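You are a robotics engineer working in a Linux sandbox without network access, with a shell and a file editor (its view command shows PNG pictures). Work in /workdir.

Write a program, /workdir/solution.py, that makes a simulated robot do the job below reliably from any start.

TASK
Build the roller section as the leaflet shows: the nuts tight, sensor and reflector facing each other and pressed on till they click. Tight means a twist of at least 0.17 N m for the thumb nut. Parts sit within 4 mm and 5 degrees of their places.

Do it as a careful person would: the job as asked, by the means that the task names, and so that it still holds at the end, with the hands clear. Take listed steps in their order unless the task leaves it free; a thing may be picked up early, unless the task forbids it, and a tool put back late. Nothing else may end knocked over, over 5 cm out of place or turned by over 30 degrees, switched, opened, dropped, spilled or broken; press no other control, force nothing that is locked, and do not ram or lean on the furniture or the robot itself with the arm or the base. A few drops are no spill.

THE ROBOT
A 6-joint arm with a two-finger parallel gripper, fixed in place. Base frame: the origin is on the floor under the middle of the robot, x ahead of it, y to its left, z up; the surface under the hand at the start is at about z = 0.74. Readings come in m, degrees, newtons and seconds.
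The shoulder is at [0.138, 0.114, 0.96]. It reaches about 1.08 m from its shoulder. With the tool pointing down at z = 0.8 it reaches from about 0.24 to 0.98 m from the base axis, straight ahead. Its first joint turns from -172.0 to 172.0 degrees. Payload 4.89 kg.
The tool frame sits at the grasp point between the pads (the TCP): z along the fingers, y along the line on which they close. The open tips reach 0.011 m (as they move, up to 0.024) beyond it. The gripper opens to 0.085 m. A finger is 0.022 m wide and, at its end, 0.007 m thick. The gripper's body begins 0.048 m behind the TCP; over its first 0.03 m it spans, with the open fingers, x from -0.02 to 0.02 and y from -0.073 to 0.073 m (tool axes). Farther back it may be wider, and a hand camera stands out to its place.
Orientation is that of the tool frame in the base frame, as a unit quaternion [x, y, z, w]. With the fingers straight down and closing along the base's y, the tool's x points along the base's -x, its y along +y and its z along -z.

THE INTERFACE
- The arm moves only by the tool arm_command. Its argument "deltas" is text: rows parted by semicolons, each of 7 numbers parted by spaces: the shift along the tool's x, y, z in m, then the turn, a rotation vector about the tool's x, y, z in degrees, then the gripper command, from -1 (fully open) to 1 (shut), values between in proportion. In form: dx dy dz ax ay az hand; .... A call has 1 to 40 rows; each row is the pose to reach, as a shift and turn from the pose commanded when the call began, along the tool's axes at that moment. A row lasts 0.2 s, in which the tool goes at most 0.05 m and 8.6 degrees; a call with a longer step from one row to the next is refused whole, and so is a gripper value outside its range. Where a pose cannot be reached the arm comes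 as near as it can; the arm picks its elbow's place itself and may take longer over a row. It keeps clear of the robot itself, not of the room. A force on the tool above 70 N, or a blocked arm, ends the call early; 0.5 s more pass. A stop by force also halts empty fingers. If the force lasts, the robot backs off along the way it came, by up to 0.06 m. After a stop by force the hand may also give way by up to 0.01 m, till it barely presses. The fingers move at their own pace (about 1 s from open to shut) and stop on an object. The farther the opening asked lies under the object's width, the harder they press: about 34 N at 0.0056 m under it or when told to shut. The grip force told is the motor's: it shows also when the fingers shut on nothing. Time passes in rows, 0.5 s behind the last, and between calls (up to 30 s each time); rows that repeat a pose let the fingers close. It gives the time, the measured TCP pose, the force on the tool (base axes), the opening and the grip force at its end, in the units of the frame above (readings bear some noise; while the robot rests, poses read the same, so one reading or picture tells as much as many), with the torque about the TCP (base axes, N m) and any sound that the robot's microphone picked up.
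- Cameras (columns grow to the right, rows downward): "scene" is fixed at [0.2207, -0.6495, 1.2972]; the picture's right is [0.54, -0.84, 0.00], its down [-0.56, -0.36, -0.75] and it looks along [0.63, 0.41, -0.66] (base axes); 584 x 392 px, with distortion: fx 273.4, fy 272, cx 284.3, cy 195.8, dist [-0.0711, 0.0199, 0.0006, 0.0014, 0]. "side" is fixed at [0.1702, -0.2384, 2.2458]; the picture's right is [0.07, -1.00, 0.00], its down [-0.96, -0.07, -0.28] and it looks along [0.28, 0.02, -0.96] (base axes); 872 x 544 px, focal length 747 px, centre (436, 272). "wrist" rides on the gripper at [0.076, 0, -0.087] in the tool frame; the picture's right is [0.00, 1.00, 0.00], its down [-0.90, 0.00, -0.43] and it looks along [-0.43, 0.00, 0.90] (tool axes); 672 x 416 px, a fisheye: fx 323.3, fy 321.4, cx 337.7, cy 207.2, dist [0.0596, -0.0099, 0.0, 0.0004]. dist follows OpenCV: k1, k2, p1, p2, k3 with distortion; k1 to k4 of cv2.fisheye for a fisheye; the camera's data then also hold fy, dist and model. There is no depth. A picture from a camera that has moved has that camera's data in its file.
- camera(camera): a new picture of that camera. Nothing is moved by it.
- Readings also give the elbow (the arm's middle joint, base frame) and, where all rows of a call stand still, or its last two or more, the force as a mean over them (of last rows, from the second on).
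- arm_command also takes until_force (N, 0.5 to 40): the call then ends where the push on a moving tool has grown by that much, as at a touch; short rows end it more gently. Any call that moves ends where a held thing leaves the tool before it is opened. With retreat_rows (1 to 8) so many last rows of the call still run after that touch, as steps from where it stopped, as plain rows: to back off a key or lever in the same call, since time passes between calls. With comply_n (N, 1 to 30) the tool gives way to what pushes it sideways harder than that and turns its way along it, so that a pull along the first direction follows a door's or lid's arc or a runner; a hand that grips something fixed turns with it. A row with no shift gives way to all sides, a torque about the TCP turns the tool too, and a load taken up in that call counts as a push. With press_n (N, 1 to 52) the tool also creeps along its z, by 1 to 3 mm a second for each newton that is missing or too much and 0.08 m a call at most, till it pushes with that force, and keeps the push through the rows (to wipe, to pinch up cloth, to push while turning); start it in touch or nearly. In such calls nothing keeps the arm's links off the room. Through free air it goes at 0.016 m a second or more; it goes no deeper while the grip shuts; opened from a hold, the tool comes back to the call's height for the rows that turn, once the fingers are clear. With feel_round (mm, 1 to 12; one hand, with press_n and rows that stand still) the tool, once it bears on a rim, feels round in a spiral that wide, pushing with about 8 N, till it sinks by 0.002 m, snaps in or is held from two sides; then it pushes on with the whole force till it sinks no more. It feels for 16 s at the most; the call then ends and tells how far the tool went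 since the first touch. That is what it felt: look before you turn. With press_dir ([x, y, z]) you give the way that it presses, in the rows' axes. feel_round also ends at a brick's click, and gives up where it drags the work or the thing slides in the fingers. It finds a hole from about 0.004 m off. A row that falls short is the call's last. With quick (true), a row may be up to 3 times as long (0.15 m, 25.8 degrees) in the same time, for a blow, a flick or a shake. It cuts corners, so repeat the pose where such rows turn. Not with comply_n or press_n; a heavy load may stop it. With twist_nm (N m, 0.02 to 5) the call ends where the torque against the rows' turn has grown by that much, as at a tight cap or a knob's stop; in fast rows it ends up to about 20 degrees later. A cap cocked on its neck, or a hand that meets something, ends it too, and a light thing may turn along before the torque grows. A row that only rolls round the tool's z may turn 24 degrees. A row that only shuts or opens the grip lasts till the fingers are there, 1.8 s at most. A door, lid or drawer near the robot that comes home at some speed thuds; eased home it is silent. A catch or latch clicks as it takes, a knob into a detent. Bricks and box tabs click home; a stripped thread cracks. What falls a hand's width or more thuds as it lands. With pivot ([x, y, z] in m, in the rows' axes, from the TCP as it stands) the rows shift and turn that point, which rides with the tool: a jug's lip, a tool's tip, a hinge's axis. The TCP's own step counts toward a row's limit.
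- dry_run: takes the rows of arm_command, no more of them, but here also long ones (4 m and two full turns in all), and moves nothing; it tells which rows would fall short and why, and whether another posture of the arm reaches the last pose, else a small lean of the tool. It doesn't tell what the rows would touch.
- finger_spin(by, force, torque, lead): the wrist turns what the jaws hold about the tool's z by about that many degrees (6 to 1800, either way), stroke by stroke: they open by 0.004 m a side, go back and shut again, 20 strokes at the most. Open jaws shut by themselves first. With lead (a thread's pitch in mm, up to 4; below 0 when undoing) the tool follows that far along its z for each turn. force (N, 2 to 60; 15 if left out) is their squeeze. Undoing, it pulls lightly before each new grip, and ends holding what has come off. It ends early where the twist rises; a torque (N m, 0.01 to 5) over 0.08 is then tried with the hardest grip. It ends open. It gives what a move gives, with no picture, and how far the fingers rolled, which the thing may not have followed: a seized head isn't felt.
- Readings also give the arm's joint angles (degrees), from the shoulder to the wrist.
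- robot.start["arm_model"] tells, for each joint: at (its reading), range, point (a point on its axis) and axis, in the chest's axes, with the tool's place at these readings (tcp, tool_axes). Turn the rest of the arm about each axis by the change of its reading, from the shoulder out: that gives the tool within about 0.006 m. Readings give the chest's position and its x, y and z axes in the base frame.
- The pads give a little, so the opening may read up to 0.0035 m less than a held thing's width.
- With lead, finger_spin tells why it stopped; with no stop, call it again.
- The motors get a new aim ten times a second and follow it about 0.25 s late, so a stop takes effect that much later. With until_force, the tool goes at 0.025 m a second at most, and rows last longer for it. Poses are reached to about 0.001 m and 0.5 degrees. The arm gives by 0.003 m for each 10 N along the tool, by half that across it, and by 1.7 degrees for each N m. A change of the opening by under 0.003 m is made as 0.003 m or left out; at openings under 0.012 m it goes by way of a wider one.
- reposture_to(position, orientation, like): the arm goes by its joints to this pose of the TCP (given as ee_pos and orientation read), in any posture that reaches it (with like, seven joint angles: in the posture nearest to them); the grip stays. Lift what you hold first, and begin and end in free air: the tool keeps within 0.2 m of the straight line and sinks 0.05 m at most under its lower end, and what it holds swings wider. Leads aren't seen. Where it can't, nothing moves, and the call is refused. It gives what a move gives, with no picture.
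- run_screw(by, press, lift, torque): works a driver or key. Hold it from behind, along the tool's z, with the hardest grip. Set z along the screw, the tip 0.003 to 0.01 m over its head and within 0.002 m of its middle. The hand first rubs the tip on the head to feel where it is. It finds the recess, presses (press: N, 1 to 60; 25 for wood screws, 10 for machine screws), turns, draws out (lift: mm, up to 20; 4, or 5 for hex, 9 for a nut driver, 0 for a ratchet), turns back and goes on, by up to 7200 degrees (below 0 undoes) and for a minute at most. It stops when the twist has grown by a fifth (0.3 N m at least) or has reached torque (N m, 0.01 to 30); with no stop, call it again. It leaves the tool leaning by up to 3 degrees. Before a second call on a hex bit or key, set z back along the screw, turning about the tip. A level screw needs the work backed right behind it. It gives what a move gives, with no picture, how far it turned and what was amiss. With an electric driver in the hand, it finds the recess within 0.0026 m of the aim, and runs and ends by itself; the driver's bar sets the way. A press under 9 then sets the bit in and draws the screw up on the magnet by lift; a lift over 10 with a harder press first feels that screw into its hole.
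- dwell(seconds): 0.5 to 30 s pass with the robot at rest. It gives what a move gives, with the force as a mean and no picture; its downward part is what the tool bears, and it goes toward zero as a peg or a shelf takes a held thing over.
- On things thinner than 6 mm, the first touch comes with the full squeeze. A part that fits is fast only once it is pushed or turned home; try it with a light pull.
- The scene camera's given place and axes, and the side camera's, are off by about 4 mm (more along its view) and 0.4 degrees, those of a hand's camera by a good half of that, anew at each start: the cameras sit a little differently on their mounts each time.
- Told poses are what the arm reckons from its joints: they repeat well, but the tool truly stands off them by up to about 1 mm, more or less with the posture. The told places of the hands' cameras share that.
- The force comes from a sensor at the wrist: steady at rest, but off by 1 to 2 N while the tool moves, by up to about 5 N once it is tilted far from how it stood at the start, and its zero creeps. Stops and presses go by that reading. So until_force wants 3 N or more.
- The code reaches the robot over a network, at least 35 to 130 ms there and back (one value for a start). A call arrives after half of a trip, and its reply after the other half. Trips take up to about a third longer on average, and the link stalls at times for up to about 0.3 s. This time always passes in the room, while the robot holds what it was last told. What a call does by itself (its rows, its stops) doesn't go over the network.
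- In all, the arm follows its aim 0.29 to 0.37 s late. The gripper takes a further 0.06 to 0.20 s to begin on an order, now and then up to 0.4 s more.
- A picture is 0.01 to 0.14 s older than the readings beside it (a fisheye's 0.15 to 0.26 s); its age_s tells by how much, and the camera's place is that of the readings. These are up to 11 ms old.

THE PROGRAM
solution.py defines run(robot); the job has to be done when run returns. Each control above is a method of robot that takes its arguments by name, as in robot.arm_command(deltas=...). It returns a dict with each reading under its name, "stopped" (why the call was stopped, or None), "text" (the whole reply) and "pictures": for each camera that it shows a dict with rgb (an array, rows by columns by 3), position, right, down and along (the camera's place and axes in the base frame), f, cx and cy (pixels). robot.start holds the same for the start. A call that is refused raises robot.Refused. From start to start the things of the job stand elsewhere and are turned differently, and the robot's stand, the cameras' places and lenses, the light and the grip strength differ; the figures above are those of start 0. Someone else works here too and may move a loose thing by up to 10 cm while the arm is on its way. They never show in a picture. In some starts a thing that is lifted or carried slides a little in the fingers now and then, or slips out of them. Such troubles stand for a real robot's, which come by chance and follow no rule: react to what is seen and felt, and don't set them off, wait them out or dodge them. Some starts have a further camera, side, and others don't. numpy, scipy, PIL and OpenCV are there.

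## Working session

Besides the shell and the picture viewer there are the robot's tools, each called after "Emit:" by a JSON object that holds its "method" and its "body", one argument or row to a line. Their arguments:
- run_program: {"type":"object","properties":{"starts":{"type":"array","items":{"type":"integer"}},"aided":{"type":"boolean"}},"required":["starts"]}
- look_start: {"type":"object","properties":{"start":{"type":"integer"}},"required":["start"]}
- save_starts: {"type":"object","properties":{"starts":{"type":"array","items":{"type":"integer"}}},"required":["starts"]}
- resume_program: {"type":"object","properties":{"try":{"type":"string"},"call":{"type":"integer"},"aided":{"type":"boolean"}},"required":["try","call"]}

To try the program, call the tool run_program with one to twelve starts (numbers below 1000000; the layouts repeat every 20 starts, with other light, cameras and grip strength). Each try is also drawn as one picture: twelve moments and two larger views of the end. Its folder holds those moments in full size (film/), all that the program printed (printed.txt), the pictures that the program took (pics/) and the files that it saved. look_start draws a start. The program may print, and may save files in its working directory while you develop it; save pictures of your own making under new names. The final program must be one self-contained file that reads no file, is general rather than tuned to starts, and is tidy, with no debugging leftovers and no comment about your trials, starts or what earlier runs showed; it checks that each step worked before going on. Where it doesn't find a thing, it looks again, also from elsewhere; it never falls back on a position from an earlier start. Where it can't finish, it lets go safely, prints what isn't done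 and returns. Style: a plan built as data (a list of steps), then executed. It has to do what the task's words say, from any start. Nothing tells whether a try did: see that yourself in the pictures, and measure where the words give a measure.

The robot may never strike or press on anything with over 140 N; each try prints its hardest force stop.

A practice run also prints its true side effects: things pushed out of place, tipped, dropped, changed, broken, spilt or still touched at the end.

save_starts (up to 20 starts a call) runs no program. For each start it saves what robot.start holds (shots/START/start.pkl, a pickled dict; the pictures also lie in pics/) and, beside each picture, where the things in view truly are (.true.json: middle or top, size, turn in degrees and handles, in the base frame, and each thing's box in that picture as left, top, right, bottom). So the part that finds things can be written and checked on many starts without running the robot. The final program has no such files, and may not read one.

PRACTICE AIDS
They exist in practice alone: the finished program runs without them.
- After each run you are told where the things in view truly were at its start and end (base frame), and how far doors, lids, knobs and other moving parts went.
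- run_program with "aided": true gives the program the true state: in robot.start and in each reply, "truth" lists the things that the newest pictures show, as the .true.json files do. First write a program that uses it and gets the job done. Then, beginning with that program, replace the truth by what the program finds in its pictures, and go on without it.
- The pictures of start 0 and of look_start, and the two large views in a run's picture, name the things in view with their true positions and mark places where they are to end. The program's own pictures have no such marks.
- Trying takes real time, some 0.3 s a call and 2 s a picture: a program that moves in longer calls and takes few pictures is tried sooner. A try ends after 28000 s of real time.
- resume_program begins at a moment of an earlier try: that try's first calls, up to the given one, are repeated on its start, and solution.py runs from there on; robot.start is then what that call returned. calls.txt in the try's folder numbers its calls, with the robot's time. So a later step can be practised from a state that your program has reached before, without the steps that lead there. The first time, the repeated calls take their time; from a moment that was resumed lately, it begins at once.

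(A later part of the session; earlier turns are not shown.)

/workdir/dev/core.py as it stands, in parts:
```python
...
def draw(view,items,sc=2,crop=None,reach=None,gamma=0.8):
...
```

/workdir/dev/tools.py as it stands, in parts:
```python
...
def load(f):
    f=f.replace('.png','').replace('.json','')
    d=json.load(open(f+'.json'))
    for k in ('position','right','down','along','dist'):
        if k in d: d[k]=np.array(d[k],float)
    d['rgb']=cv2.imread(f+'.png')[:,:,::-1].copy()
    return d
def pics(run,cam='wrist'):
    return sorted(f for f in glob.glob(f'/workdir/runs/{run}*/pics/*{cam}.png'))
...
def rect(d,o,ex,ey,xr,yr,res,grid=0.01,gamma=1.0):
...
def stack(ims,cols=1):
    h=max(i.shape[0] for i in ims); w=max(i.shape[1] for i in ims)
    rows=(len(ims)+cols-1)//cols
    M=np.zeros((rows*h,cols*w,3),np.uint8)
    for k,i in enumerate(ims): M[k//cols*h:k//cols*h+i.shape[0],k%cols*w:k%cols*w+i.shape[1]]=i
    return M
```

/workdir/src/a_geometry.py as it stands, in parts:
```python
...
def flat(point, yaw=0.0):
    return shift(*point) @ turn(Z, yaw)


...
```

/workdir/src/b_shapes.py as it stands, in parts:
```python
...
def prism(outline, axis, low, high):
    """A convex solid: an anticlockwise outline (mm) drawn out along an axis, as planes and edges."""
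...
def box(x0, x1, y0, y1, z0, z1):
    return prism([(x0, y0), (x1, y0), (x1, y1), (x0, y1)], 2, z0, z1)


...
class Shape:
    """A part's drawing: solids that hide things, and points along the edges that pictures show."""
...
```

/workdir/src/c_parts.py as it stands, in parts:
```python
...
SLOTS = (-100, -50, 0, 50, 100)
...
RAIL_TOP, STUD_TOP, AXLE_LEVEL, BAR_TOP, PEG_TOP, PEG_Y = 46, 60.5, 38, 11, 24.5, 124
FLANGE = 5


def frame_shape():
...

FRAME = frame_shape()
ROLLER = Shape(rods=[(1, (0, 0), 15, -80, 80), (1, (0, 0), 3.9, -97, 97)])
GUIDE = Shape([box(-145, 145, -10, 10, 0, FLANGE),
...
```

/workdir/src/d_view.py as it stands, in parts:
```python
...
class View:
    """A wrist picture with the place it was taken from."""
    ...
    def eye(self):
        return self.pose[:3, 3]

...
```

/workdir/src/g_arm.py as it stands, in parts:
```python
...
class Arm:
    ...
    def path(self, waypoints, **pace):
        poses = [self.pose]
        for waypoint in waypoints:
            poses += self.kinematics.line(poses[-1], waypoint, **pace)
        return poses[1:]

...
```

```bash
cd /workdir; cat src/d_view.py src/g_arm.py; cat dev/core.py dev/tools.py dev/log.py dev/e2.py
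```

```text
# ---------------------------------------------------------------- pictures

# The left finger's outline in the wrist picture (columns from the middle, rows) by the opening.
FINGER_OPENINGS = (0.0, 0.040, 0.085)
FINGER_OUTLINES = np.array([
    [(0, 236), (0, 280), (0, 345), (0, 420), (258, 420), (100, 307), (42, 303), (35, 252), (18, 236)],
    [(48, 239), (46, 278), (63, 345), (60, 420), (279, 420), (166, 307), (106, 300), (94, 260), (68, 239)],
    [(110, 254), (103, 290), (128, 355), (96, 420), (303, 420), (246, 326), (172, 316), (158, 283), (131, 254)]])


class View:
    """A wrist picture with the place it was taken from."""

    def __init__(self, picture, opening, mount):
        self.rgb = np.ascontiguousarray(picture['rgb'])
        self.told = shift(*picture['position'])
        axes = np.array([picture['right'], picture['down'], picture['along']]).T
        self.told[:3, :3] = Rotation.from_matrix(axes).as_matrix()
        self.pose = self.told @ mount
        self.focal = np.array([picture['f'], picture['fy']])
        self.centre = np.array([picture['cx'], picture['cy']])
        self.lens = np.array(picture['dist'], float)
        self.soft = np.sqrt(cv2.GaussianBlur(self.rgb.astype(np.float32), (0, 0), 0.7) + 6.0)
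        self.clear = self._clear_of_hand(opening)

    def _clear_of_hand(self, opening):
        rows, columns = self.rgb.shape[:2]
        outline = np.apply_along_axis(lambda v: np.interp(opening, FINGER_OPENINGS, v), 0, FINGER_OUTLINES)
        hand = np.zeros((rows, columns), np.uint8)
        for side in (-1, 1):
            cv2.fillPoly(hand, [np.int32(outline * (side, 1) + (self.centre[0], 0))], 1)
        hand[394:, 200:-200] = 1
        hand = cv2.dilate(hand, cv2.getStructuringElement(cv2.MORPH_ELLIPSE, (19, 19)))
        v, u = np.mgrid[:rows, :columns]
        clear = (hand == 0) & (np.hypot(u - self.centre[0], v - self.centre[1]) < 368)
        clear[:3] = clear[-3:] = clear[:, :3] = clear[:, -3:] = False
        return clear

    @property
    def eye(self):
        return self.pose[:3, 3]

    def _bend(self, angle):
        return angle * (1 + np.polyval(np.r_[self.lens[::-1], 0], angle * angle))

    def pixels(self, local):
        """Where points given in the camera's own axes show."""
        radius = np.hypot(local[..., 0], local[..., 1]) + 1e-12
        scale = self._bend(np.minimum(np.arctan2(radius, local[..., 2]), 1.6)) / radius
        return self.centre + self.focal * local[..., :2] * scale[..., None]

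    def project(self, points):
        return self.pixels(apply(inverse(self.pose), points))

    def on_level(self, pixels, level):
        """The points at that height which the pixels show."""
        offset = (np.asarray(pixels, float) - self.centre) / self.focal
        radius = np.linalg.norm(offset, axis=-1, keepdims=True) + 1e-12
        angles = np.linspace(0, 1.6, 400)
        angle = np.interp(radius, self._bend(angles), angles)
        rays = np.concatenate([offset / radius * np.sin(angle), np.cos(angle)], -1) @ self.pose[:3, :3].T
        return self.eye + rays * (level - self.eye[2]) / np.minimum(rays[..., 2:], -1e-3)

    def shows(self, pixels):
        return sample(self.clear.view(np.uint8), pixels, cv2.INTER_NEAREST) > 0


def sample(image, pixels, mode=cv2.INTER_LINEAR):
    """The image's values at an array of pixel positions; zero outside the picture."""
    listed = np.float32(pixels).reshape(-1, 2)
    grid = np.zeros((len(listed) // 1024 + 1, 1024, 2), np.float32)
    grid.reshape(-1, 2)[:len(listed)] = listed
    values = cv2.remap(image, grid, None, mode).reshape(-1, *image.shape[2:])
    return values[:len(listed)].reshape(*pixels.shape[:-1], *image.shape[2:])


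@dataclass
class Matches:
    """Points of a drawing, each with the edge found in a picture along its normal."""
    points: np.ndarray
    normals: np.ndarray
    targets: np.ndarray
    weights: np.ndarray

    def errors(self, view, seen_from):
        """Pixel errors if the part has the pose seen_from in the camera's axes."""
        return (view.pixels(apply(seen_from, self.points)) * self.normals).sum(1) - self.targets


def match_edges(view, shape, pose, reach, image=None, hidden_by=(), floor=0.12):
    """For each visible edge point, the clearest edge within reach pixels across it."""
    points, tangents = shape.edges(apply(inverse(pose), view.eye))
    for other, place in hidden_by:
        if len(points):
            seen = ~other.hides(apply(inverse(place) @ pose, points), apply(inverse(place), view.eye), 0.7 * MM)
            points, tangents = points[seen], tangents[seen]
    pixels = view.project(apply(pose, points))
    along = view.project(apply(pose, points + tangents * 0.2 * MM)) - pixels
    keep = view.shows(pixels) & (np.linalg.norm(along, axis=1) > 0.04)
    points, pixels, along = points[keep], pixels[keep], unit(along[keep])
    normals = along[:, ::-1] * (1, -1)
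    steps = np.arange(-reach - 1.5, reach + 1.6, 0.5)
    lines = pixels[:, None] + steps[:, None] * normals[:, None]
    image = view.soft if image is None else image
    profile = sum(sample(image, lines + k * along[:, None], cv2.INTER_CUBIC) for k in (-1.2, 0, 1.2)) / 3
    profile = profile.reshape(len(points), len(steps), image.size // view.clear.size)
    slope = np.sqrt(((profile[:, 2:] - profile[:, :-2]) ** 2).mean(2)) * view.shows(lines[:, 1:-1])
    before, at, after, steps = slope[:, :-2], slope[:, 1:-1], slope[:, 2:], steps[2:-2]
    peaks = (at >= before) & (at > after) & (np.minimum(before, after) > 0) & (at > floor)
    merit = peaks * np.sqrt(at) * np.exp(-0.5 * (steps / (0.6 * reach)) ** 2)
    best = np.arange(len(points)), merit.argmax(1)
    before, at, after = before[best], at[best], after[best]
    offset = steps[best[1]] + 0.25 * (after - before) / np.maximum(2 * at - before - after, 1e-6)
    weights = peaks[best] * np.minimum(at / (5 * floor), 1.0)
    return Matches(points, normals, (pixels * normals).sum(1) + offset * peaks[best], weights)


def solve(errors, start, weights, spread, scale, rounds=4):
    """Robust least squares; spread tells how far each unknown is expected to be from zero."""
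    values = np.array(start, float)
    prior = np.diag(1 / np.square(spread))
    for _ in range(rounds):
        error = errors(values)
        slopes = np.array([errors(values + step) - error for step in np.eye(len(values)) * 1e-6]) / 1e-6
        weighted = slopes * weights / (1 + (error / scale) ** 2) ** 2
        values -= np.linalg.solve(weighted @ slopes.T + prior, weighted @ error + prior @ values)
    return values


# ---------------------------------------------------------------- the arm

FULL_OPENING = 0.085
CAMERA = np.array([0.076, 0.0, -0.087])
CAMERA_TILT = 25.4


def tip_reach(opening):
    """How far the finger tips stand beyond the TCP."""
    return 0.0572 * math.sqrt(1 - (opening / 0.1143 - 0.1) ** 2) - 0.0329


class Kinematics:
    """Joint angles and wrist places for a tool pose, in the posture that the arm starts in."""

    def __init__(self, start):
        model = start['arm_model']
        points, side = np.array(model['point']), np.array(model['axis'][1])
        self.base = points[0] + start['chest position']
        self.upper, self.fore = (np.linalg.norm(np.cross(points[b] - points[a], side)) for a, b in ((1, 3), (3, 4)))
        self.link = abs((points[6] - points[5]) @ model['axis'][5])
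        self.offset = side @ (points[6] - points[0])
        self.hand = (model['tcp'] - points[5]) @ model['tool_axes'][2]
        self.limits = np.array(model['range'])[[0, 1, 3, 4, 5, 6]]

    def solve(self, pose):
        """The six angles and the places of elbow and wrist joints, or None beyond the arm's length."""
        fingers = pose[:3, 2]
        wrist = pose[:3, 3] - self.hand * fingers - self.base
        pan = math.atan2(wrist[1], wrist[0]) - math.asin(min(1.0, self.offset / math.hypot(*wrist[:2])))
        out, side = np.array([math.cos(pan), math.sin(pan), 0]), np.array([-math.sin(pan), math.cos(pan), 0])
        across = unit(np.cross(side, fingers))
        second = wrist + self.link * across
        ahead, up = second @ out, second[2]
        cosine = (ahead ** 2 + up ** 2 - self.upper ** 2 - self.fore ** 2) / (2 * self.upper * self.fore)
        if abs(cosine) >= 1:
            return None
        elbow = math.acos(cosine)
        shoulder = math.atan2(ahead, up) - math.atan2(self.fore * math.sin(elbow), self.upper + self.fore * cosine)
        pitch = shoulder + elbow - math.atan2(across[2], -across @ out)
        roll = math.atan2(-across @ pose[:3, 1], across @ pose[:3, 0])
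        angles = np.degrees([pan, shoulder, elbow, pitch, math.acos(side @ fingers), roll])
        joint = self.upper * (out * math.sin(shoulder) + Z * math.cos(shoulder))
        return angles, self.base + np.array([joint, second - side * self.offset, second, wrist])

    def reaches(self, pose, margin=1.0):
        """Whether the pose is well inside the joints' ranges and away from stretched postures."""
        solution = self.solve(pose)
        if solution is None:
            return False
        room = np.minimum(solution[0] - self.limits[:, 0], self.limits[:, 1] - solution[0])
        return bool((room > margin * np.array([5, 5, 16, 8, 5, 4])).all() and 22 < solution[0][4] < 158)

    def line(self, start, goal, step=0.04, swing=7.5):
        """Poses along a straight way that turns the wrist round the side on which it has room."""
        ends = []
        for pose in (start, goal):
            axis = np.cross(-Z, pose[:3, 2])
            lean = unit(axis) * math.atan2(np.linalg.norm(axis), -pose[2, 2])
            yaw = heading(-(twist(np.r_[0, 0, 0, -lean]) @ pose)[:3, 0])
            solution = self.solve(pose)
            near = solution[0][0] - solution[0][5] if solution else ends[0][6] if ends else yaw
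            ends.append(np.r_[pose[:3, 3], lean, near + wrap(yaw - near)])
        change = ends[1] - ends[0]
        angle = math.hypot(math.degrees(np.linalg.norm(change[3:6])), change[6])
        count = max(1, math.ceil(max(np.linalg.norm(change[:3]) / step, angle / swing) - 1e-6))
        values = ends[0] + np.arange(1, count + 1)[:, None] / count * change
        return [twist(v[:6]) @ hand_pose((0, 0, 0), v[6]) for v in values]


class Arm:
    """Moves the tool to poses in the base frame and keeps the latest readings."""

    def __init__(self, robot):
        self.robot = robot
        self.kinematics = Kinematics(robot.start)
        self.jaws = -1.0
        self.sounds = ''
        self.take(robot.start)

    def take(self, reply):
        self.reply = reply
        self.pose = shift(*reply['ee_pos'])
        self.pose[:3, :3] = Rotation.from_quat(reply['orientation']).as_matrix()
        self.opening = reply['opening']
        self.force = np.array(reply.get('mean force', reply['contact_force']))
        self.sounds += str(reply.get('sound', ''))
        return reply

    def send(self, poses, **options):
        """Runs one row for each pose; tells whether the arm went all the way without a stop."""
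        origin = self.pose
        for first in range(0, len(poses), 40):
            batch = poses[first:first + 40]
            steps = [untwist(inverse(origin) @ pose) for pose in batch]
            rows = '; '.join(' '.join('%.5f' % v for v in (*s[:3], *np.degrees(s[3:]), self.jaws)) for s in steps)
            if self.take(self.robot.arm_command(deltas=rows, **options))['stopped']:
                return False
            origin = batch[-1]
        return gap(self.pose, origin)[0] < 0.01

    def path(self, waypoints, **pace):
        poses = [self.pose]
        for waypoint in waypoints:
            poses += self.kinematics.line(poses[-1], waypoint, **pace)
        return poses[1:]

    def move(self, *waypoints, step=0.04, swing=7.5, **options):
        poses = self.path(waypoints, step=step, swing=swing)
        return self.send(poses + poses[-1:], **options)

    def set_opening(self, opening):
        self.jaws = float(np.clip(1 - 2 * opening / FULL_OPENING, -1, 1))
        self.send([self.pose])
import glob,sys
sys.path.insert(0,'/workdir/dev')
exec(compile(''.join(open(f).read() for f in sorted(glob.glob('/workdir/src/*.py'))),'solution','exec'))
from tools import load,pics,stack
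np.set_printoptions(precision=4,suppress=True,linewidth=200)
def draw(view,items,sc=2,crop=None,reach=None,gamma=0.8):
    im=cv2.resize((255*(view.rgb[:,:,::-1]/255.)**gamma).astype(np.uint8),None,fx=sc,fy=sc,interpolation=cv2.INTER_CUBIC)
    for shape,pose in items:
        p,t=shape.edges(apply(inverse(pose),view.eye)); uv=view.project(apply(pose,p)); ok=view.shows(uv)
        for (u,v),o in zip(uv,ok):
            cv2.circle(im,(int(round(((u+.5)*sc-.5)*16)),int(round(((v+.5)*sc-.5)*16))),14,(0,255,0) if o else (0,0,255),-1,cv2.LINE_AA,4)
    if crop is not None:
        if isinstance(crop,int):
            c=view.project(apply(items[0][1],items[0][0].corners.mean(0))); c=np.clip(c,crop,np.array([672,416])-crop).astype(int); crop=(c[0]-crop,c[1]-crop,c[0]+crop,c[1]+crop)
        im=im[crop[1]*sc:crop[3]*sc,crop[0]*sc:crop[2]*sc]
    return im
import json,pickle
def truth(start):
    T={}
    for c in ['side','scene','wrist']:
        for t in json.load(open(f'/workdir/shots/{start%20}/pics/000_{c}.true.json'))['things']: T[(t['name'],tuple(t['centre']))]=t
    out=[]
    for (n,c),t in T.items():
        if n=='roller frame': out.append((n,FRAME,flat((c[0],c[1],0.74),t['yaw'])))
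        elif n.endswith('roller'): out.append((n,ROLLER,flat(c,t['yaw'])))
        elif n=='side guide': out.append((n,GUIDE,flat((c[0],c[1],0.74),t['yaw'])))
        elif n=='thumb nut': out.append((n,NUT,flat((c[0],c[1],0.74))))
        elif n=='beam sensor': out.append((n,SENSOR,flat(c,t['yaw'])@turn(X,90)@shift(z=-.045)))
        elif n=='reflector': out.append((n,REFLECTOR,flat(c,t['yaw'])@turn(X,96)@shift(z=-.046)))
    return out
import json,glob,cv2,numpy as np
from scipy.spatial.transform import Rotation as Rot
def load(f):
    f=f.replace('.png','').replace('.json','')
    d=json.load(open(f+'.json'))
    for k in ('position','right','down','along','dist'):
        if k in d: d[k]=np.array(d[k],float)
    d['rgb']=cv2.imread(f+'.png')[:,:,::-1].copy()
    return d
def pics(run,cam='wrist'):
    return sorted(f for f in glob.glob(f'/workdir/runs/{run}*/pics/*{cam}.png'))
def rz(a): return Rot.from_euler('z', a, degrees=True).as_matrix()
def proj(d,P):
    Q=(P-d['position'])@np.array([d['right'],d['down'],d['along']]).T
    r=np.hypot(Q[...,0],Q[...,1])+1e-12; t=np.arctan2(r,Q[...,2]); k=d['dist']; t2=t*t
    s=t*(1+t2*(k[0]+t2*(k[1]+t2*(k[2]+t2*k[3]))))/r
    return np.stack([d['cx']+d['f']*s*Q[...,0],d['cy']+d['fy']*s*Q[...,1]],-1)
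def rect(d,o,ex,ey,xr,yr,res,grid=0.01,gamma=1.0):
    xs=np.arange(xr[0],xr[1],res); ys=np.arange(yr[1],yr[0],-res)
    X,Y=np.meshgrid(xs,ys)
    uv=proj(d,np.array(o)+X[...,None]*ex+Y[...,None]*ey).astype(np.float32)
    im=cv2.remap(d['rgb'][:,:,::-1],uv[...,0],uv[...,1],cv2.INTER_CUBIC)
    im=(255*(im/255.)**gamma).astype(np.uint8)
    if grid:
        o2=im.copy()
        for x in np.arange(np.ceil(xr[0]/grid),xr[1]/grid)*grid:
            c=int(round((x-xr[0])/res)); cv2.line(o2,(c,0),(c,im.shape[0]),(0,255,0),1); cv2.putText(im,'%d'%round(x*1000),(c+1,10),0,0.33,(255,255,255),1)
        for y in np.arange(np.ceil(yr[0]/grid),yr[1]/grid)*grid:
            c=int(round((yr[1]-y)/res)); cv2.line(o2,(0,c),(im.shape[1],c),(0,255,0),1); cv2.putText(im,'%d'%round(y*1000),(0,c-1),0,0.33,(255,255,255),1)
        im=cv2.addWeighted(im,0.8,o2,0.2,0)
    return im
def stack(ims,cols=1):
    h=max(i.shape[0] for i in ims); w=max(i.shape[1] for i in ims)
    rows=(len(ims)+cols-1)//cols
    M=np.zeros((rows*h,cols*w,3),np.uint8)
    for k,i in enumerate(ims): M[k//cols*h:k//cols*h+i.shape[0],k%cols*w:k%cols*w+i.shape[1]]=i
    return M


class Logged:
    def __init__(self, robot):
        self._r = robot; self.start = robot.start; self.Refused = robot.Refused; self.log = []; self.n = 0
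    def __getattr__(self, name):
        f = getattr(self._r, name)
        def call(**kw):
            r = f(**kw); self.n += 1
            self.log.append((self.n, name, kw, {k: v for k, v in r.items() if k != 'pictures'}))
            extra = [l for l in r['text'].split('\n') if l.split(':')[0] not in ('time_s','ee_pos','orientation','contact_force','mean force','ft_torque','opening','grasp_force','joint angles','elbow','chest position','chest axes',"joints allow a turn about the tool's z of",'taken')]
            if name != 'camera' and (extra or name != 'arm_command'):
                print('  #%d' % self.n, name, {k: v for k, v in kw.items() if k != 'deltas'}, r.get('time_s'), r.get('ee_pos'), r.get('contact_force'), r.get('ft_torque'), r.get('opening'), extra)
            return r
        return call
    def save(self):
        import pickle
        pickle.dump(self.log, open('log.pkl', 'wb'))

def eye_pose(eye, yaw, lean):
    return hand_pose(eye, yaw, lean) @ shift(*-CAMERA)

def run(robot):
    robot = Logged(robot)
    a = Arm(robot)
    for x, y, lean in [(0.62, 0.22, -14), (0.62, -0.08, -14), (0.56, -0.42, -16), (0.66, -0.42, 8), (0.66, -0.08, 8)]:
        p = eye_pose((x, y, 1.19), heading((x, y)) * 0.4, lean)
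        ok = a.move(p)
        print(ok, a.kinematics.solve(a.pose)[0].round(1), a.reply['joint angles'], a.kinematics.solve(a.pose)[1][0].round(3), a.reply['elbow'])
        robot.camera(camera='wrist')
    robot.save()
```

View /workdir/start0/pics/000_side.png

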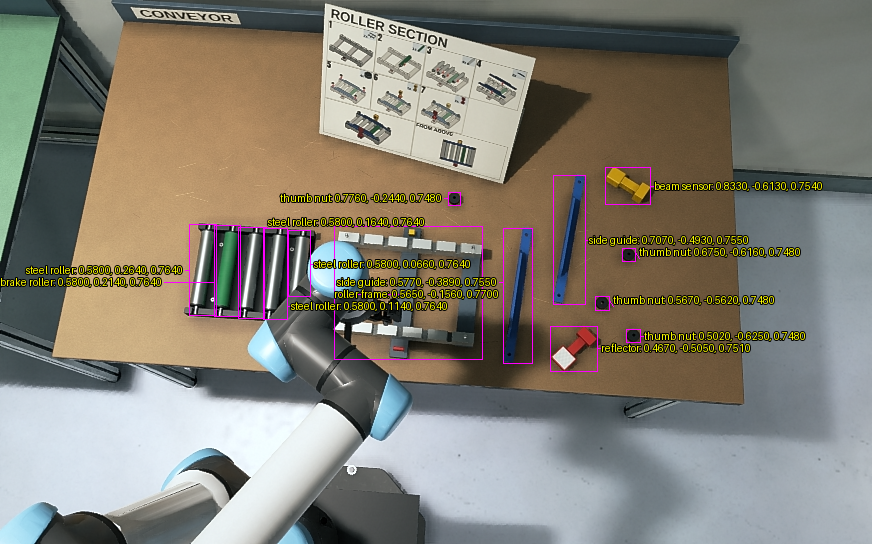

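```bash
cd /workdir; ls runs; ls runs/005_start21 runs/005_start21/pics; cat dev/mont.py; python3 - <<'E'
import json
d=json.load(open('shots/0/pics/000_side.true.json'))
print(d.keys())
for t in d['things']: print(t)
E
python3 dev/mont.py v/a.png 2 1 runs/005_start21/pics/*wrist.png
```

```text
002_start0
003_start16
004_start7
005_start21
005_start22
005_start23
005_start24
005_start25
005_start28
005_start29
005_start31
005_start35
005_start37
005_start38
005_start39
runs/005_start21:
calls.txt
film
film.png
log.pkl
pics
printed.txt
solution.py

runs/005_start21/pics:
000_scene.json
000_scene.png
000_side.json
000_side.png
000_wrist.json
000_wrist.png
002_wrist.json
002_wrist.png
005_wrist.json
005_wrist.png
007_wrist.json
007_wrist.png
009_wrist.json
009_wrist.png
012_wrist.json
012_wrist.png
import sys,cv2,numpy as np,os
# mont.py out cols scale files...
out,cols,sc=sys.argv[1],int(sys.argv[2]),float(sys.argv[3])
ims=[]
for f in sys.argv[4:]:
    crop=None
    if ':' in f:
        f,c=f.split(':'); crop=[int(x) for x in c.split(',')]
    im=cv2.imread(f)
    if crop: im=im[crop[1]:crop[3],crop[0]:crop[2]]
    im=cv2.resize(im,None,fx=sc,fy=sc,interpolation=cv2.INTER_CUBIC if sc>1 else cv2.INTER_AREA)
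    cv2.putText(im,os.path.basename(f)[:-4],(4,14),0,0.5,(255,0,255),1)
    ims.append(im)
h=max(i.shape[0] for i in ims); w=max(i.shape[1] for i in ims)
rows=(len(ims)+cols-1)//cols
M=np.zeros((rows*h,cols*w,3),np.uint8)
for k,i in enumerate(ims): M[k//cols*h:k//cols*h+i.shape[0],k%cols*w:k%cols*w+i.shape[1]]=i
cv2.imwrite(out,M)
dict_keys(['time_s', 'things'])
{'name': 'roller frame', 'centre': [0.565, -0.156, 0.77], 'size': [0.296, 0.28, 0.061], 'yaw': -92.0, 'tilt': 0, 'foot_top_z': [0.74, 0.801], 'box': [334, 226, 482, 359]}
{'name': 'steel roller', 'centre': [0.58, 0.264, 0.764], 'size': [0.03, 0.03, 0.194], 'yaw': -90.0, 'tilt': 90, 'foot_top_z': [0.745, 0.782], 'box': [189, 224, 216, 315]}
{'name': 'steel roller', 'centre': [0.58, 0.114, 0.764], 'size': [0.03, 0.03, 0.194], 'yaw': -90.0, 'tilt': 90, 'foot_top_z': [0.745, 0.782], 'box': [263, 228, 287, 319]}
{'name': 'steel roller', 'centre': [0.58, 0.066, 0.764], 'size': [0.03, 0.03, 0.194], 'yaw': -90.0, 'tilt': 90, 'foot_top_z': [0.745, 0.782], 'box': [288, 230, 310, 296]}
{'name': 'brake roller', 'centre': [0.58, 0.214, 0.764], 'size': [0.03, 0.03, 0.194], 'yaw': -90.0, 'tilt': 90, 'foot_top_z': [0.745, 0.782], 'box': [214, 225, 240, 316]}
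{'name': 'steel roller', 'centre': [0.58, 0.164, 0.764], 'size': [0.03, 0.03, 0.194], 'yaw': -90.0, 'tilt': 90, 'foot_top_z': [0.745, 0.782], 'box': [238, 227, 264, 318]}
{'name': 'side guide', 'centre': [0.577, -0.389, 0.755], 'size': [0.29, 0.02, 0.03], 'yaw': 174.0, 'tilt': 0, 'foot_top_z': [0.74, 0.77], 'box': [503, 228, 532, 363]}
{'name': 'side guide', 'centre': [0.707, -0.493, 0.755], 'size': [0.29, 0.02, 0.03], 'yaw': 171.0, 'tilt': 0, 'foot_top_z': [0.74, 0.77], 'box': [553, 175, 585, 304]}
{'name': 'thumb nut', 'centre': [0.567, -0.562, 0.748], 'size': [0.025, 0.025, 0.016], 'yaw': -151.0, 'tilt': 0, 'foot_top_z': [0.74, 0.756], 'box': [595, 296, 609, 310]}
{'name': 'thumb nut', 'centre': [0.502, -0.625, 0.748], 'size': [0.025, 0.025, 0.016], 'yaw': 27.0, 'tilt': 0, 'foot_top_z': [0.74, 0.756], 'box': [626, 329, 640, 342]}
{'name': 'thumb nut', 'centre': [0.776, -0.244, 0.748], 'size': [0.025, 0.025, 0.016], 'yaw': -84.0, 'tilt': 0, 'foot_top_z': [0.74, 0.756], 'box': [448, 192, 460, 205]}
{'name': 'thumb nut', 'centre': [0.675, -0.616, 0.748], 'size': [0.025, 0.025, 0.016], 'yaw': 6.0, 'tilt': 0, 'foot_top_z': [0.74, 0.756], 'box': [622, 248, 635, 261]}
{'name': 'beam sensor', 'centre': [0.833, -0.613, 0.754], 'size': [0.034, 0.028, 0.09], 'yaw': 148.0, 'tilt': 90, 'foot_top_z': [0.739, 0.768], 'box': [605, 167, 650, 204]}
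{'name': 'reflector', 'centre': [0.467, -0.505, 0.751], 'size': [0.04, 0.028, 0.092], 'yaw': -134.0, 'tilt': 96, 'foot_top_z': [0.732, 0.77], 'box': [550, 326, 597, 371]}
```

View /workdir/v/a.png

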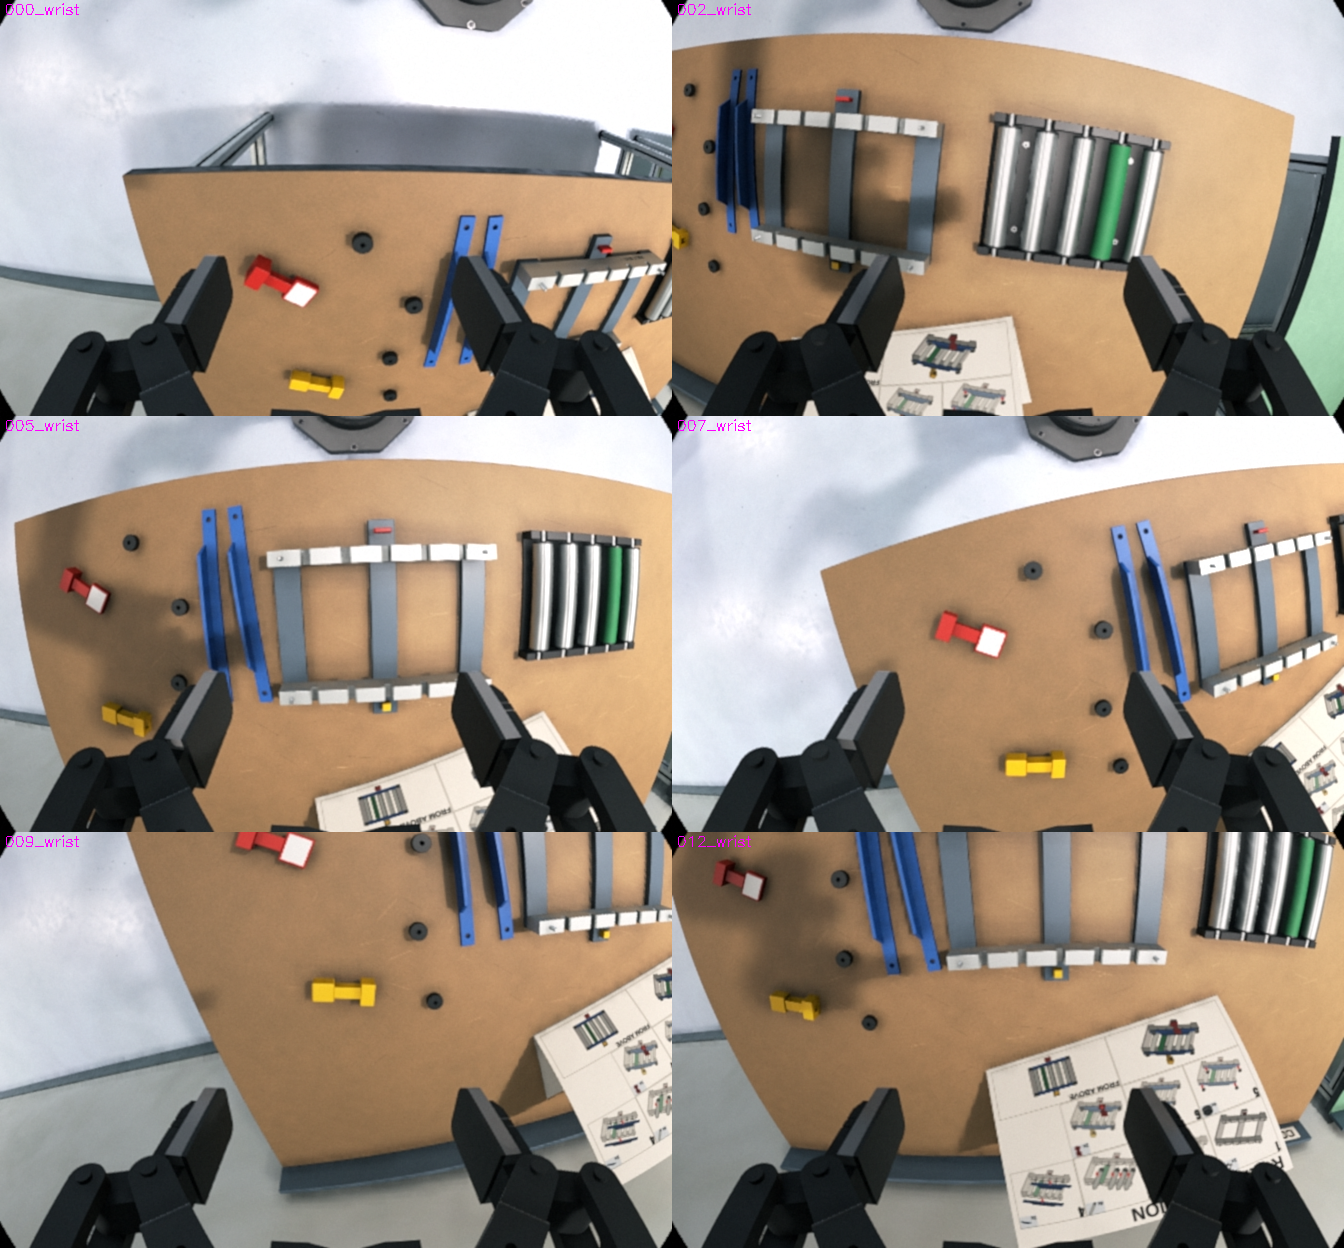

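```bash
cd /workdir; ls runs/002_start0/pics/*wrist.png runs/003_start16/pics/*wrist.png runs/004_start7/pics/*wrist.png | xargs -n1 basename | tr '\n' ' '; python3 dev/mont.py v/a.png 4 0.5 runs/002_start0/pics/*wrist.png runs/003_start16/pics/*wrist.png
```

```text
000_wrist.png 002_wrist.png 005_wrist.png 007_wrist.png 010_wrist.png 012_wrist.png 015_wrist.png 017_wrist.png 019_wrist.png 022_wrist.png 000_wrist.png 002_wrist.png 005_wrist.png 007_wrist.png 010_wrist.png 012_wrist.png 014_wrist.png 017_wrist.png 019_wrist.png 022_wrist.png 024_wrist.png 027_wrist.png 029_wrist.png 032_wrist.png 034_wrist.png 037_wrist.png 039_wrist.png 042_wrist.png 044_wrist.png 047_wrist.png 000_wrist.png 002_wrist.png 004_wrist.png 007_wrist.png 009_wrist.png 011_wrist.png 014_wrist.png 016_wrist.png 045_wrist.png 047_wrist.png 049_wrist.png 051_wrist.png 054_wrist.png 
```

View /workdir/v/a.png

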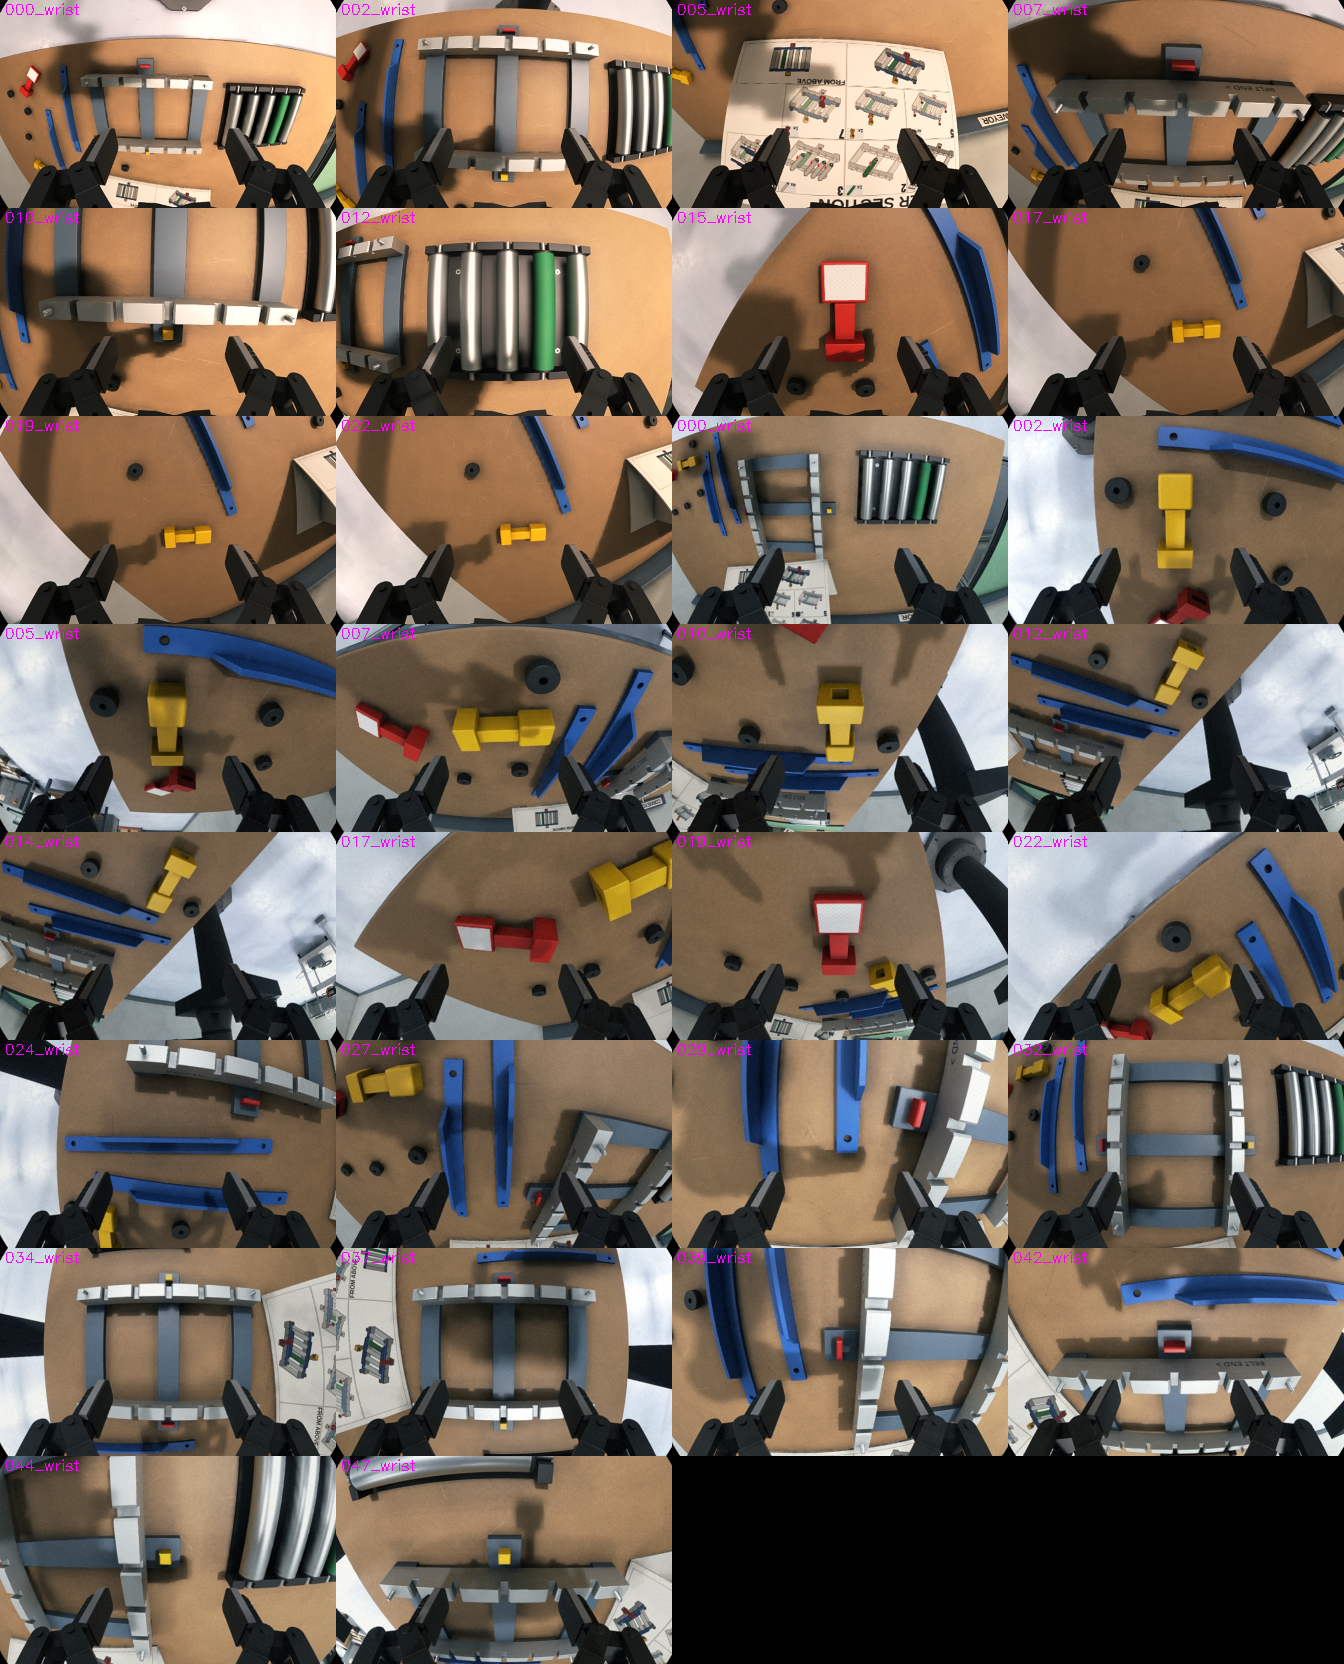

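```bash
cd /workdir; export OMP_NUM_THREADS=1 OPENBLAS_NUM_THREADS=1; python3 - <<'E'
import sys; sys.path.insert(0,'dev')
from tools import *
d=load('runs/002_start0/pics/012_wrist.png')
a=rect(d,(0.58,0.164,0.764),np.array([0,1.,0]),np.array([-1.,0,0]),(-0.14,0.14),(-0.125,0.125),0.0003,gamma=0.6)
b=cv2.imread('runs/003_start16/pics/047_wrist.png')[0:130,0:460]
b=cv2.resize((255*(b/255.)**0.6).astype(np.uint8),None,fx=2,fy=2,interpolation=cv2.INTER_CUBIC)
cv2.imwrite('v/a.png',np.vstack([a[:,:920],b]))
E
```

```text
(no output)
```

View /workdir/v/a.png

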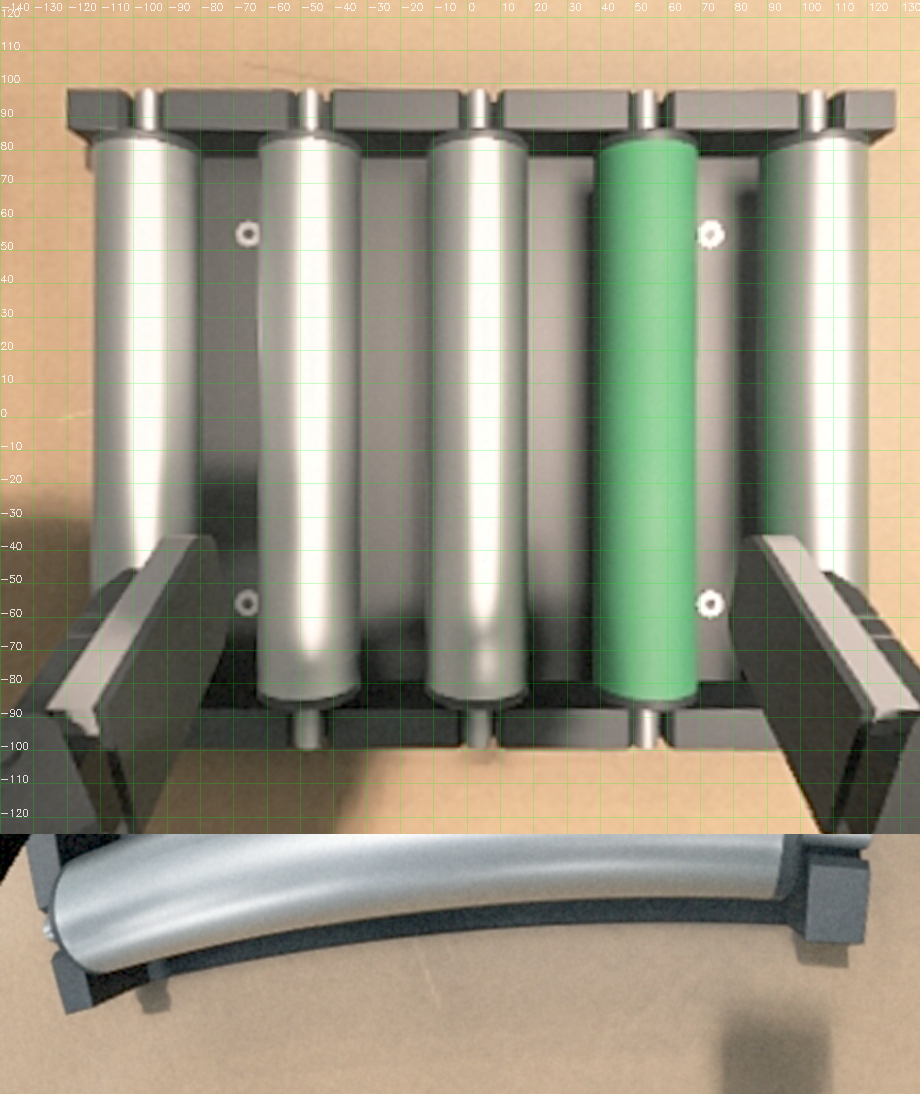

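```bash
cd /workdir; export OMP_NUM_THREADS=1 OPENBLAS_NUM_THREADS=1; python3 - <<'E'
import re
s=open('src/c_parts.py').read()
s=s.replace('''FRAME = frame_shape()
''','''def rack_shape(rollers):
    cuts = [-122.5] + [x + half for x in SLOTS for half in (-5, 5)] + [122.5]
    solids = [box(-115, 115, -85, 85, 0, 4)]
    for y0, y1 in ((-97, -85), (85, 97)):
        solids += [box(cuts[0], cuts[-1], y0, y1, 0, 20)]
        solids += [box(a, b, y0, y1, 20, 26) for a, b in zip(cuts[::2], cuts[1::2])]
    rods = [(1, (RACK_LEVEL, x), radius, -half, half) for x in rollers for radius, half in ((15, 80), (3.9, 97))]
    return Shape(solids, rods, spacing=3)


FRAME = frame_shape()
RACK, FULL_RACK = rack_shape(()), rack_shape(SLOTS)
LEAFLET = Shape([prism([(-96, 0), (96, 0), (96, 265)], 0, -210, 210)], spacing=6)
''').replace('FLANGE = 5\n','FLANGE, RACK_LEVEL = 5, 24\n')
open('src/c_parts.py','w').write(s)
E
cat > dev/leaf.py <<'E'
from core import *
ims=[]
for st in (21,23,28):
    t=[t for t in json.load(open(f'/workdir/shots/{st%20}/pics/000_side.true.json'))['things']]
    fs=pics(f'005_start{st}')
    print([k for k in t if 'leaf' in k['name'] or 'sheet' in k['name']])
E
cd dev; python3 leaf.py; cat ../runs/005_start21/printed.txt | tail -30 | cut -c1-250; python3 - <<'E'
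import json,glob
names=set()
for f in glob.glob('/workdir/shots/*/pics/*.true.json'):
    for t in json.load(open(f))['things']: names.add(t['name'])
print(names)
for f in glob.glob('/workdir/shots/1/pics/*.true.json'):
    print(f,[ (t['name'],t['centre'],t['size'],t['yaw']) for t in json.load(open(f))['things'] if 'nut' not in t['name'] and 'roller' not in t['name']])
E
```

```text
[]
[]
[]
True [ 8.5 21.5 82.7 90.2 89.8  0.7] [8.5, 29.3, 0.0, 58.4, 73.8, 89.9, 0.6] [0.214 0.023 1.356] [0.2651, 0.0379, 1.3312]
True [-19.3  17.2  88.7  92.2  94.  -15.9] [-18.7, 24.4, 0.0, 65.7, 76.5, 93.9, -15.4] [ 0.179 -0.041  1.366] [0.229, -0.0501, 1.3469]
True [-47.7  28.   74.1  88.9  98.5 -32.1] [-46.5, 37.5, 0.0, 46.1, 70.2, 98.3, -30.9] [ 0.194 -0.147  1.336] [0.2431, -0.1833, 1.297]
True [-42.9  37.2  61.6 105.6  86.  -29.5] [-43.4, 42.4, 0.0, 37.5, 86.6, 86.0, -30.0] [ 0.248 -0.175  1.299] [0.273, -0.1921, 1.274]
True [-18.6  20.2  87.9 115.8  87.8 -15.6] [-18.9, 21.4, 0.0, 70.7, 99.7, 87.8, -15.8] [ 0.199 -0.047  1.359] [0.209, -0.0439, 1.3561]
{'reflector', 'steel roller', 'side guide', 'brake roller', 'leaflet', 'roller frame', 'beam sensor', 'thumb nut'}
/workdir/shots/1/pics/000_wrist.true.json [('side guide', [0.68, -0.212, 0.755], [0.29, 0.02, 0.03], 4.0), ('side guide', [0.681, -0.263, 0.755], [0.29, 0.02, 0.03], -1.0), ('beam sensor', [0.855, -0.458, 0.754], [0.034, 0.028, 0.09], -15.0), ('reflector', [0.632, -0.495, 0.751], [0.04, 0.028, 0.092], 145.0)]
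/workdir/shots/1/pics/000_side.true.json [('side guide', [0.68, -0.212, 0.755], [0.29, 0.02, 0.03], 4.0), ('side guide', [0.681, -0.263, 0.755], [0.29, 0.02, 0.03], -1.0), ('beam sensor', [0.855, -0.458, 0.754], [0.034, 0.028, 0.09], -15.0), ('reflector', [0.632, -0.495, 0.751], [0.04, 0.028, 0.092], 145.0)]
/workdir/shots/1/pics/000_scene.true.json [('side guide', [0.68, -0.212, 0.755], [0.29, 0.02, 0.03], 4.0), ('side guide', [0.681, -0.263, 0.755], [0.29, 0.02, 0.03], -1.0), ('beam sensor', [0.855, -0.458, 0.754], [0.034, 0.028, 0.09], -15.0), ('reflector', [0.632, -0.495, 0.751], [0.04, 0.028, 0.092], 145.0)]
```

```bash
cd /workdir; export OMP_NUM_THREADS=1 OPENBLAS_NUM_THREADS=1; cat > dev/leaf.py <<'E'
from core import *
ims=[]
for st in range(20):
    L=[t for f in glob.glob(f'/workdir/shots/{st}/pics/*.true.json') for t in json.load(open(f))['things'] if t['name']=='leaflet']
    if L: print(st,L[0]['centre'],L[0]['size'],L[0]['yaw'],L[0]['tilt'],L[0]['foot_top_z'])
    fs=pics(f'005_start{st+20}')
    if L and fs and len(ims)<4:
        t=L[0]; P=flat((*t['centre'][:2],0.74),t['yaw'])
        for f in fs[-2:]:
            ims.append(draw(View(load(f),0.085,np.eye(4)),[(LEAFLET,P)],sc=1))
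cv2.imwrite('/workdir/v/a.png',stack(ims,2))
E
cd dev; python3 leaf.py
```

```text
4 [0.887, -0.08, 0.873] [0.42, 0.193, 0.265] -106.0 0 [0.74, 1.005]
6 [0.903, -0.208, 0.873] [0.42, 0.193, 0.265] -85.0 0 [0.74, 1.005]
7 [0.888, -0.036, 0.873] [0.42, 0.193, 0.265] -80.0 0 [0.74, 1.005]
```

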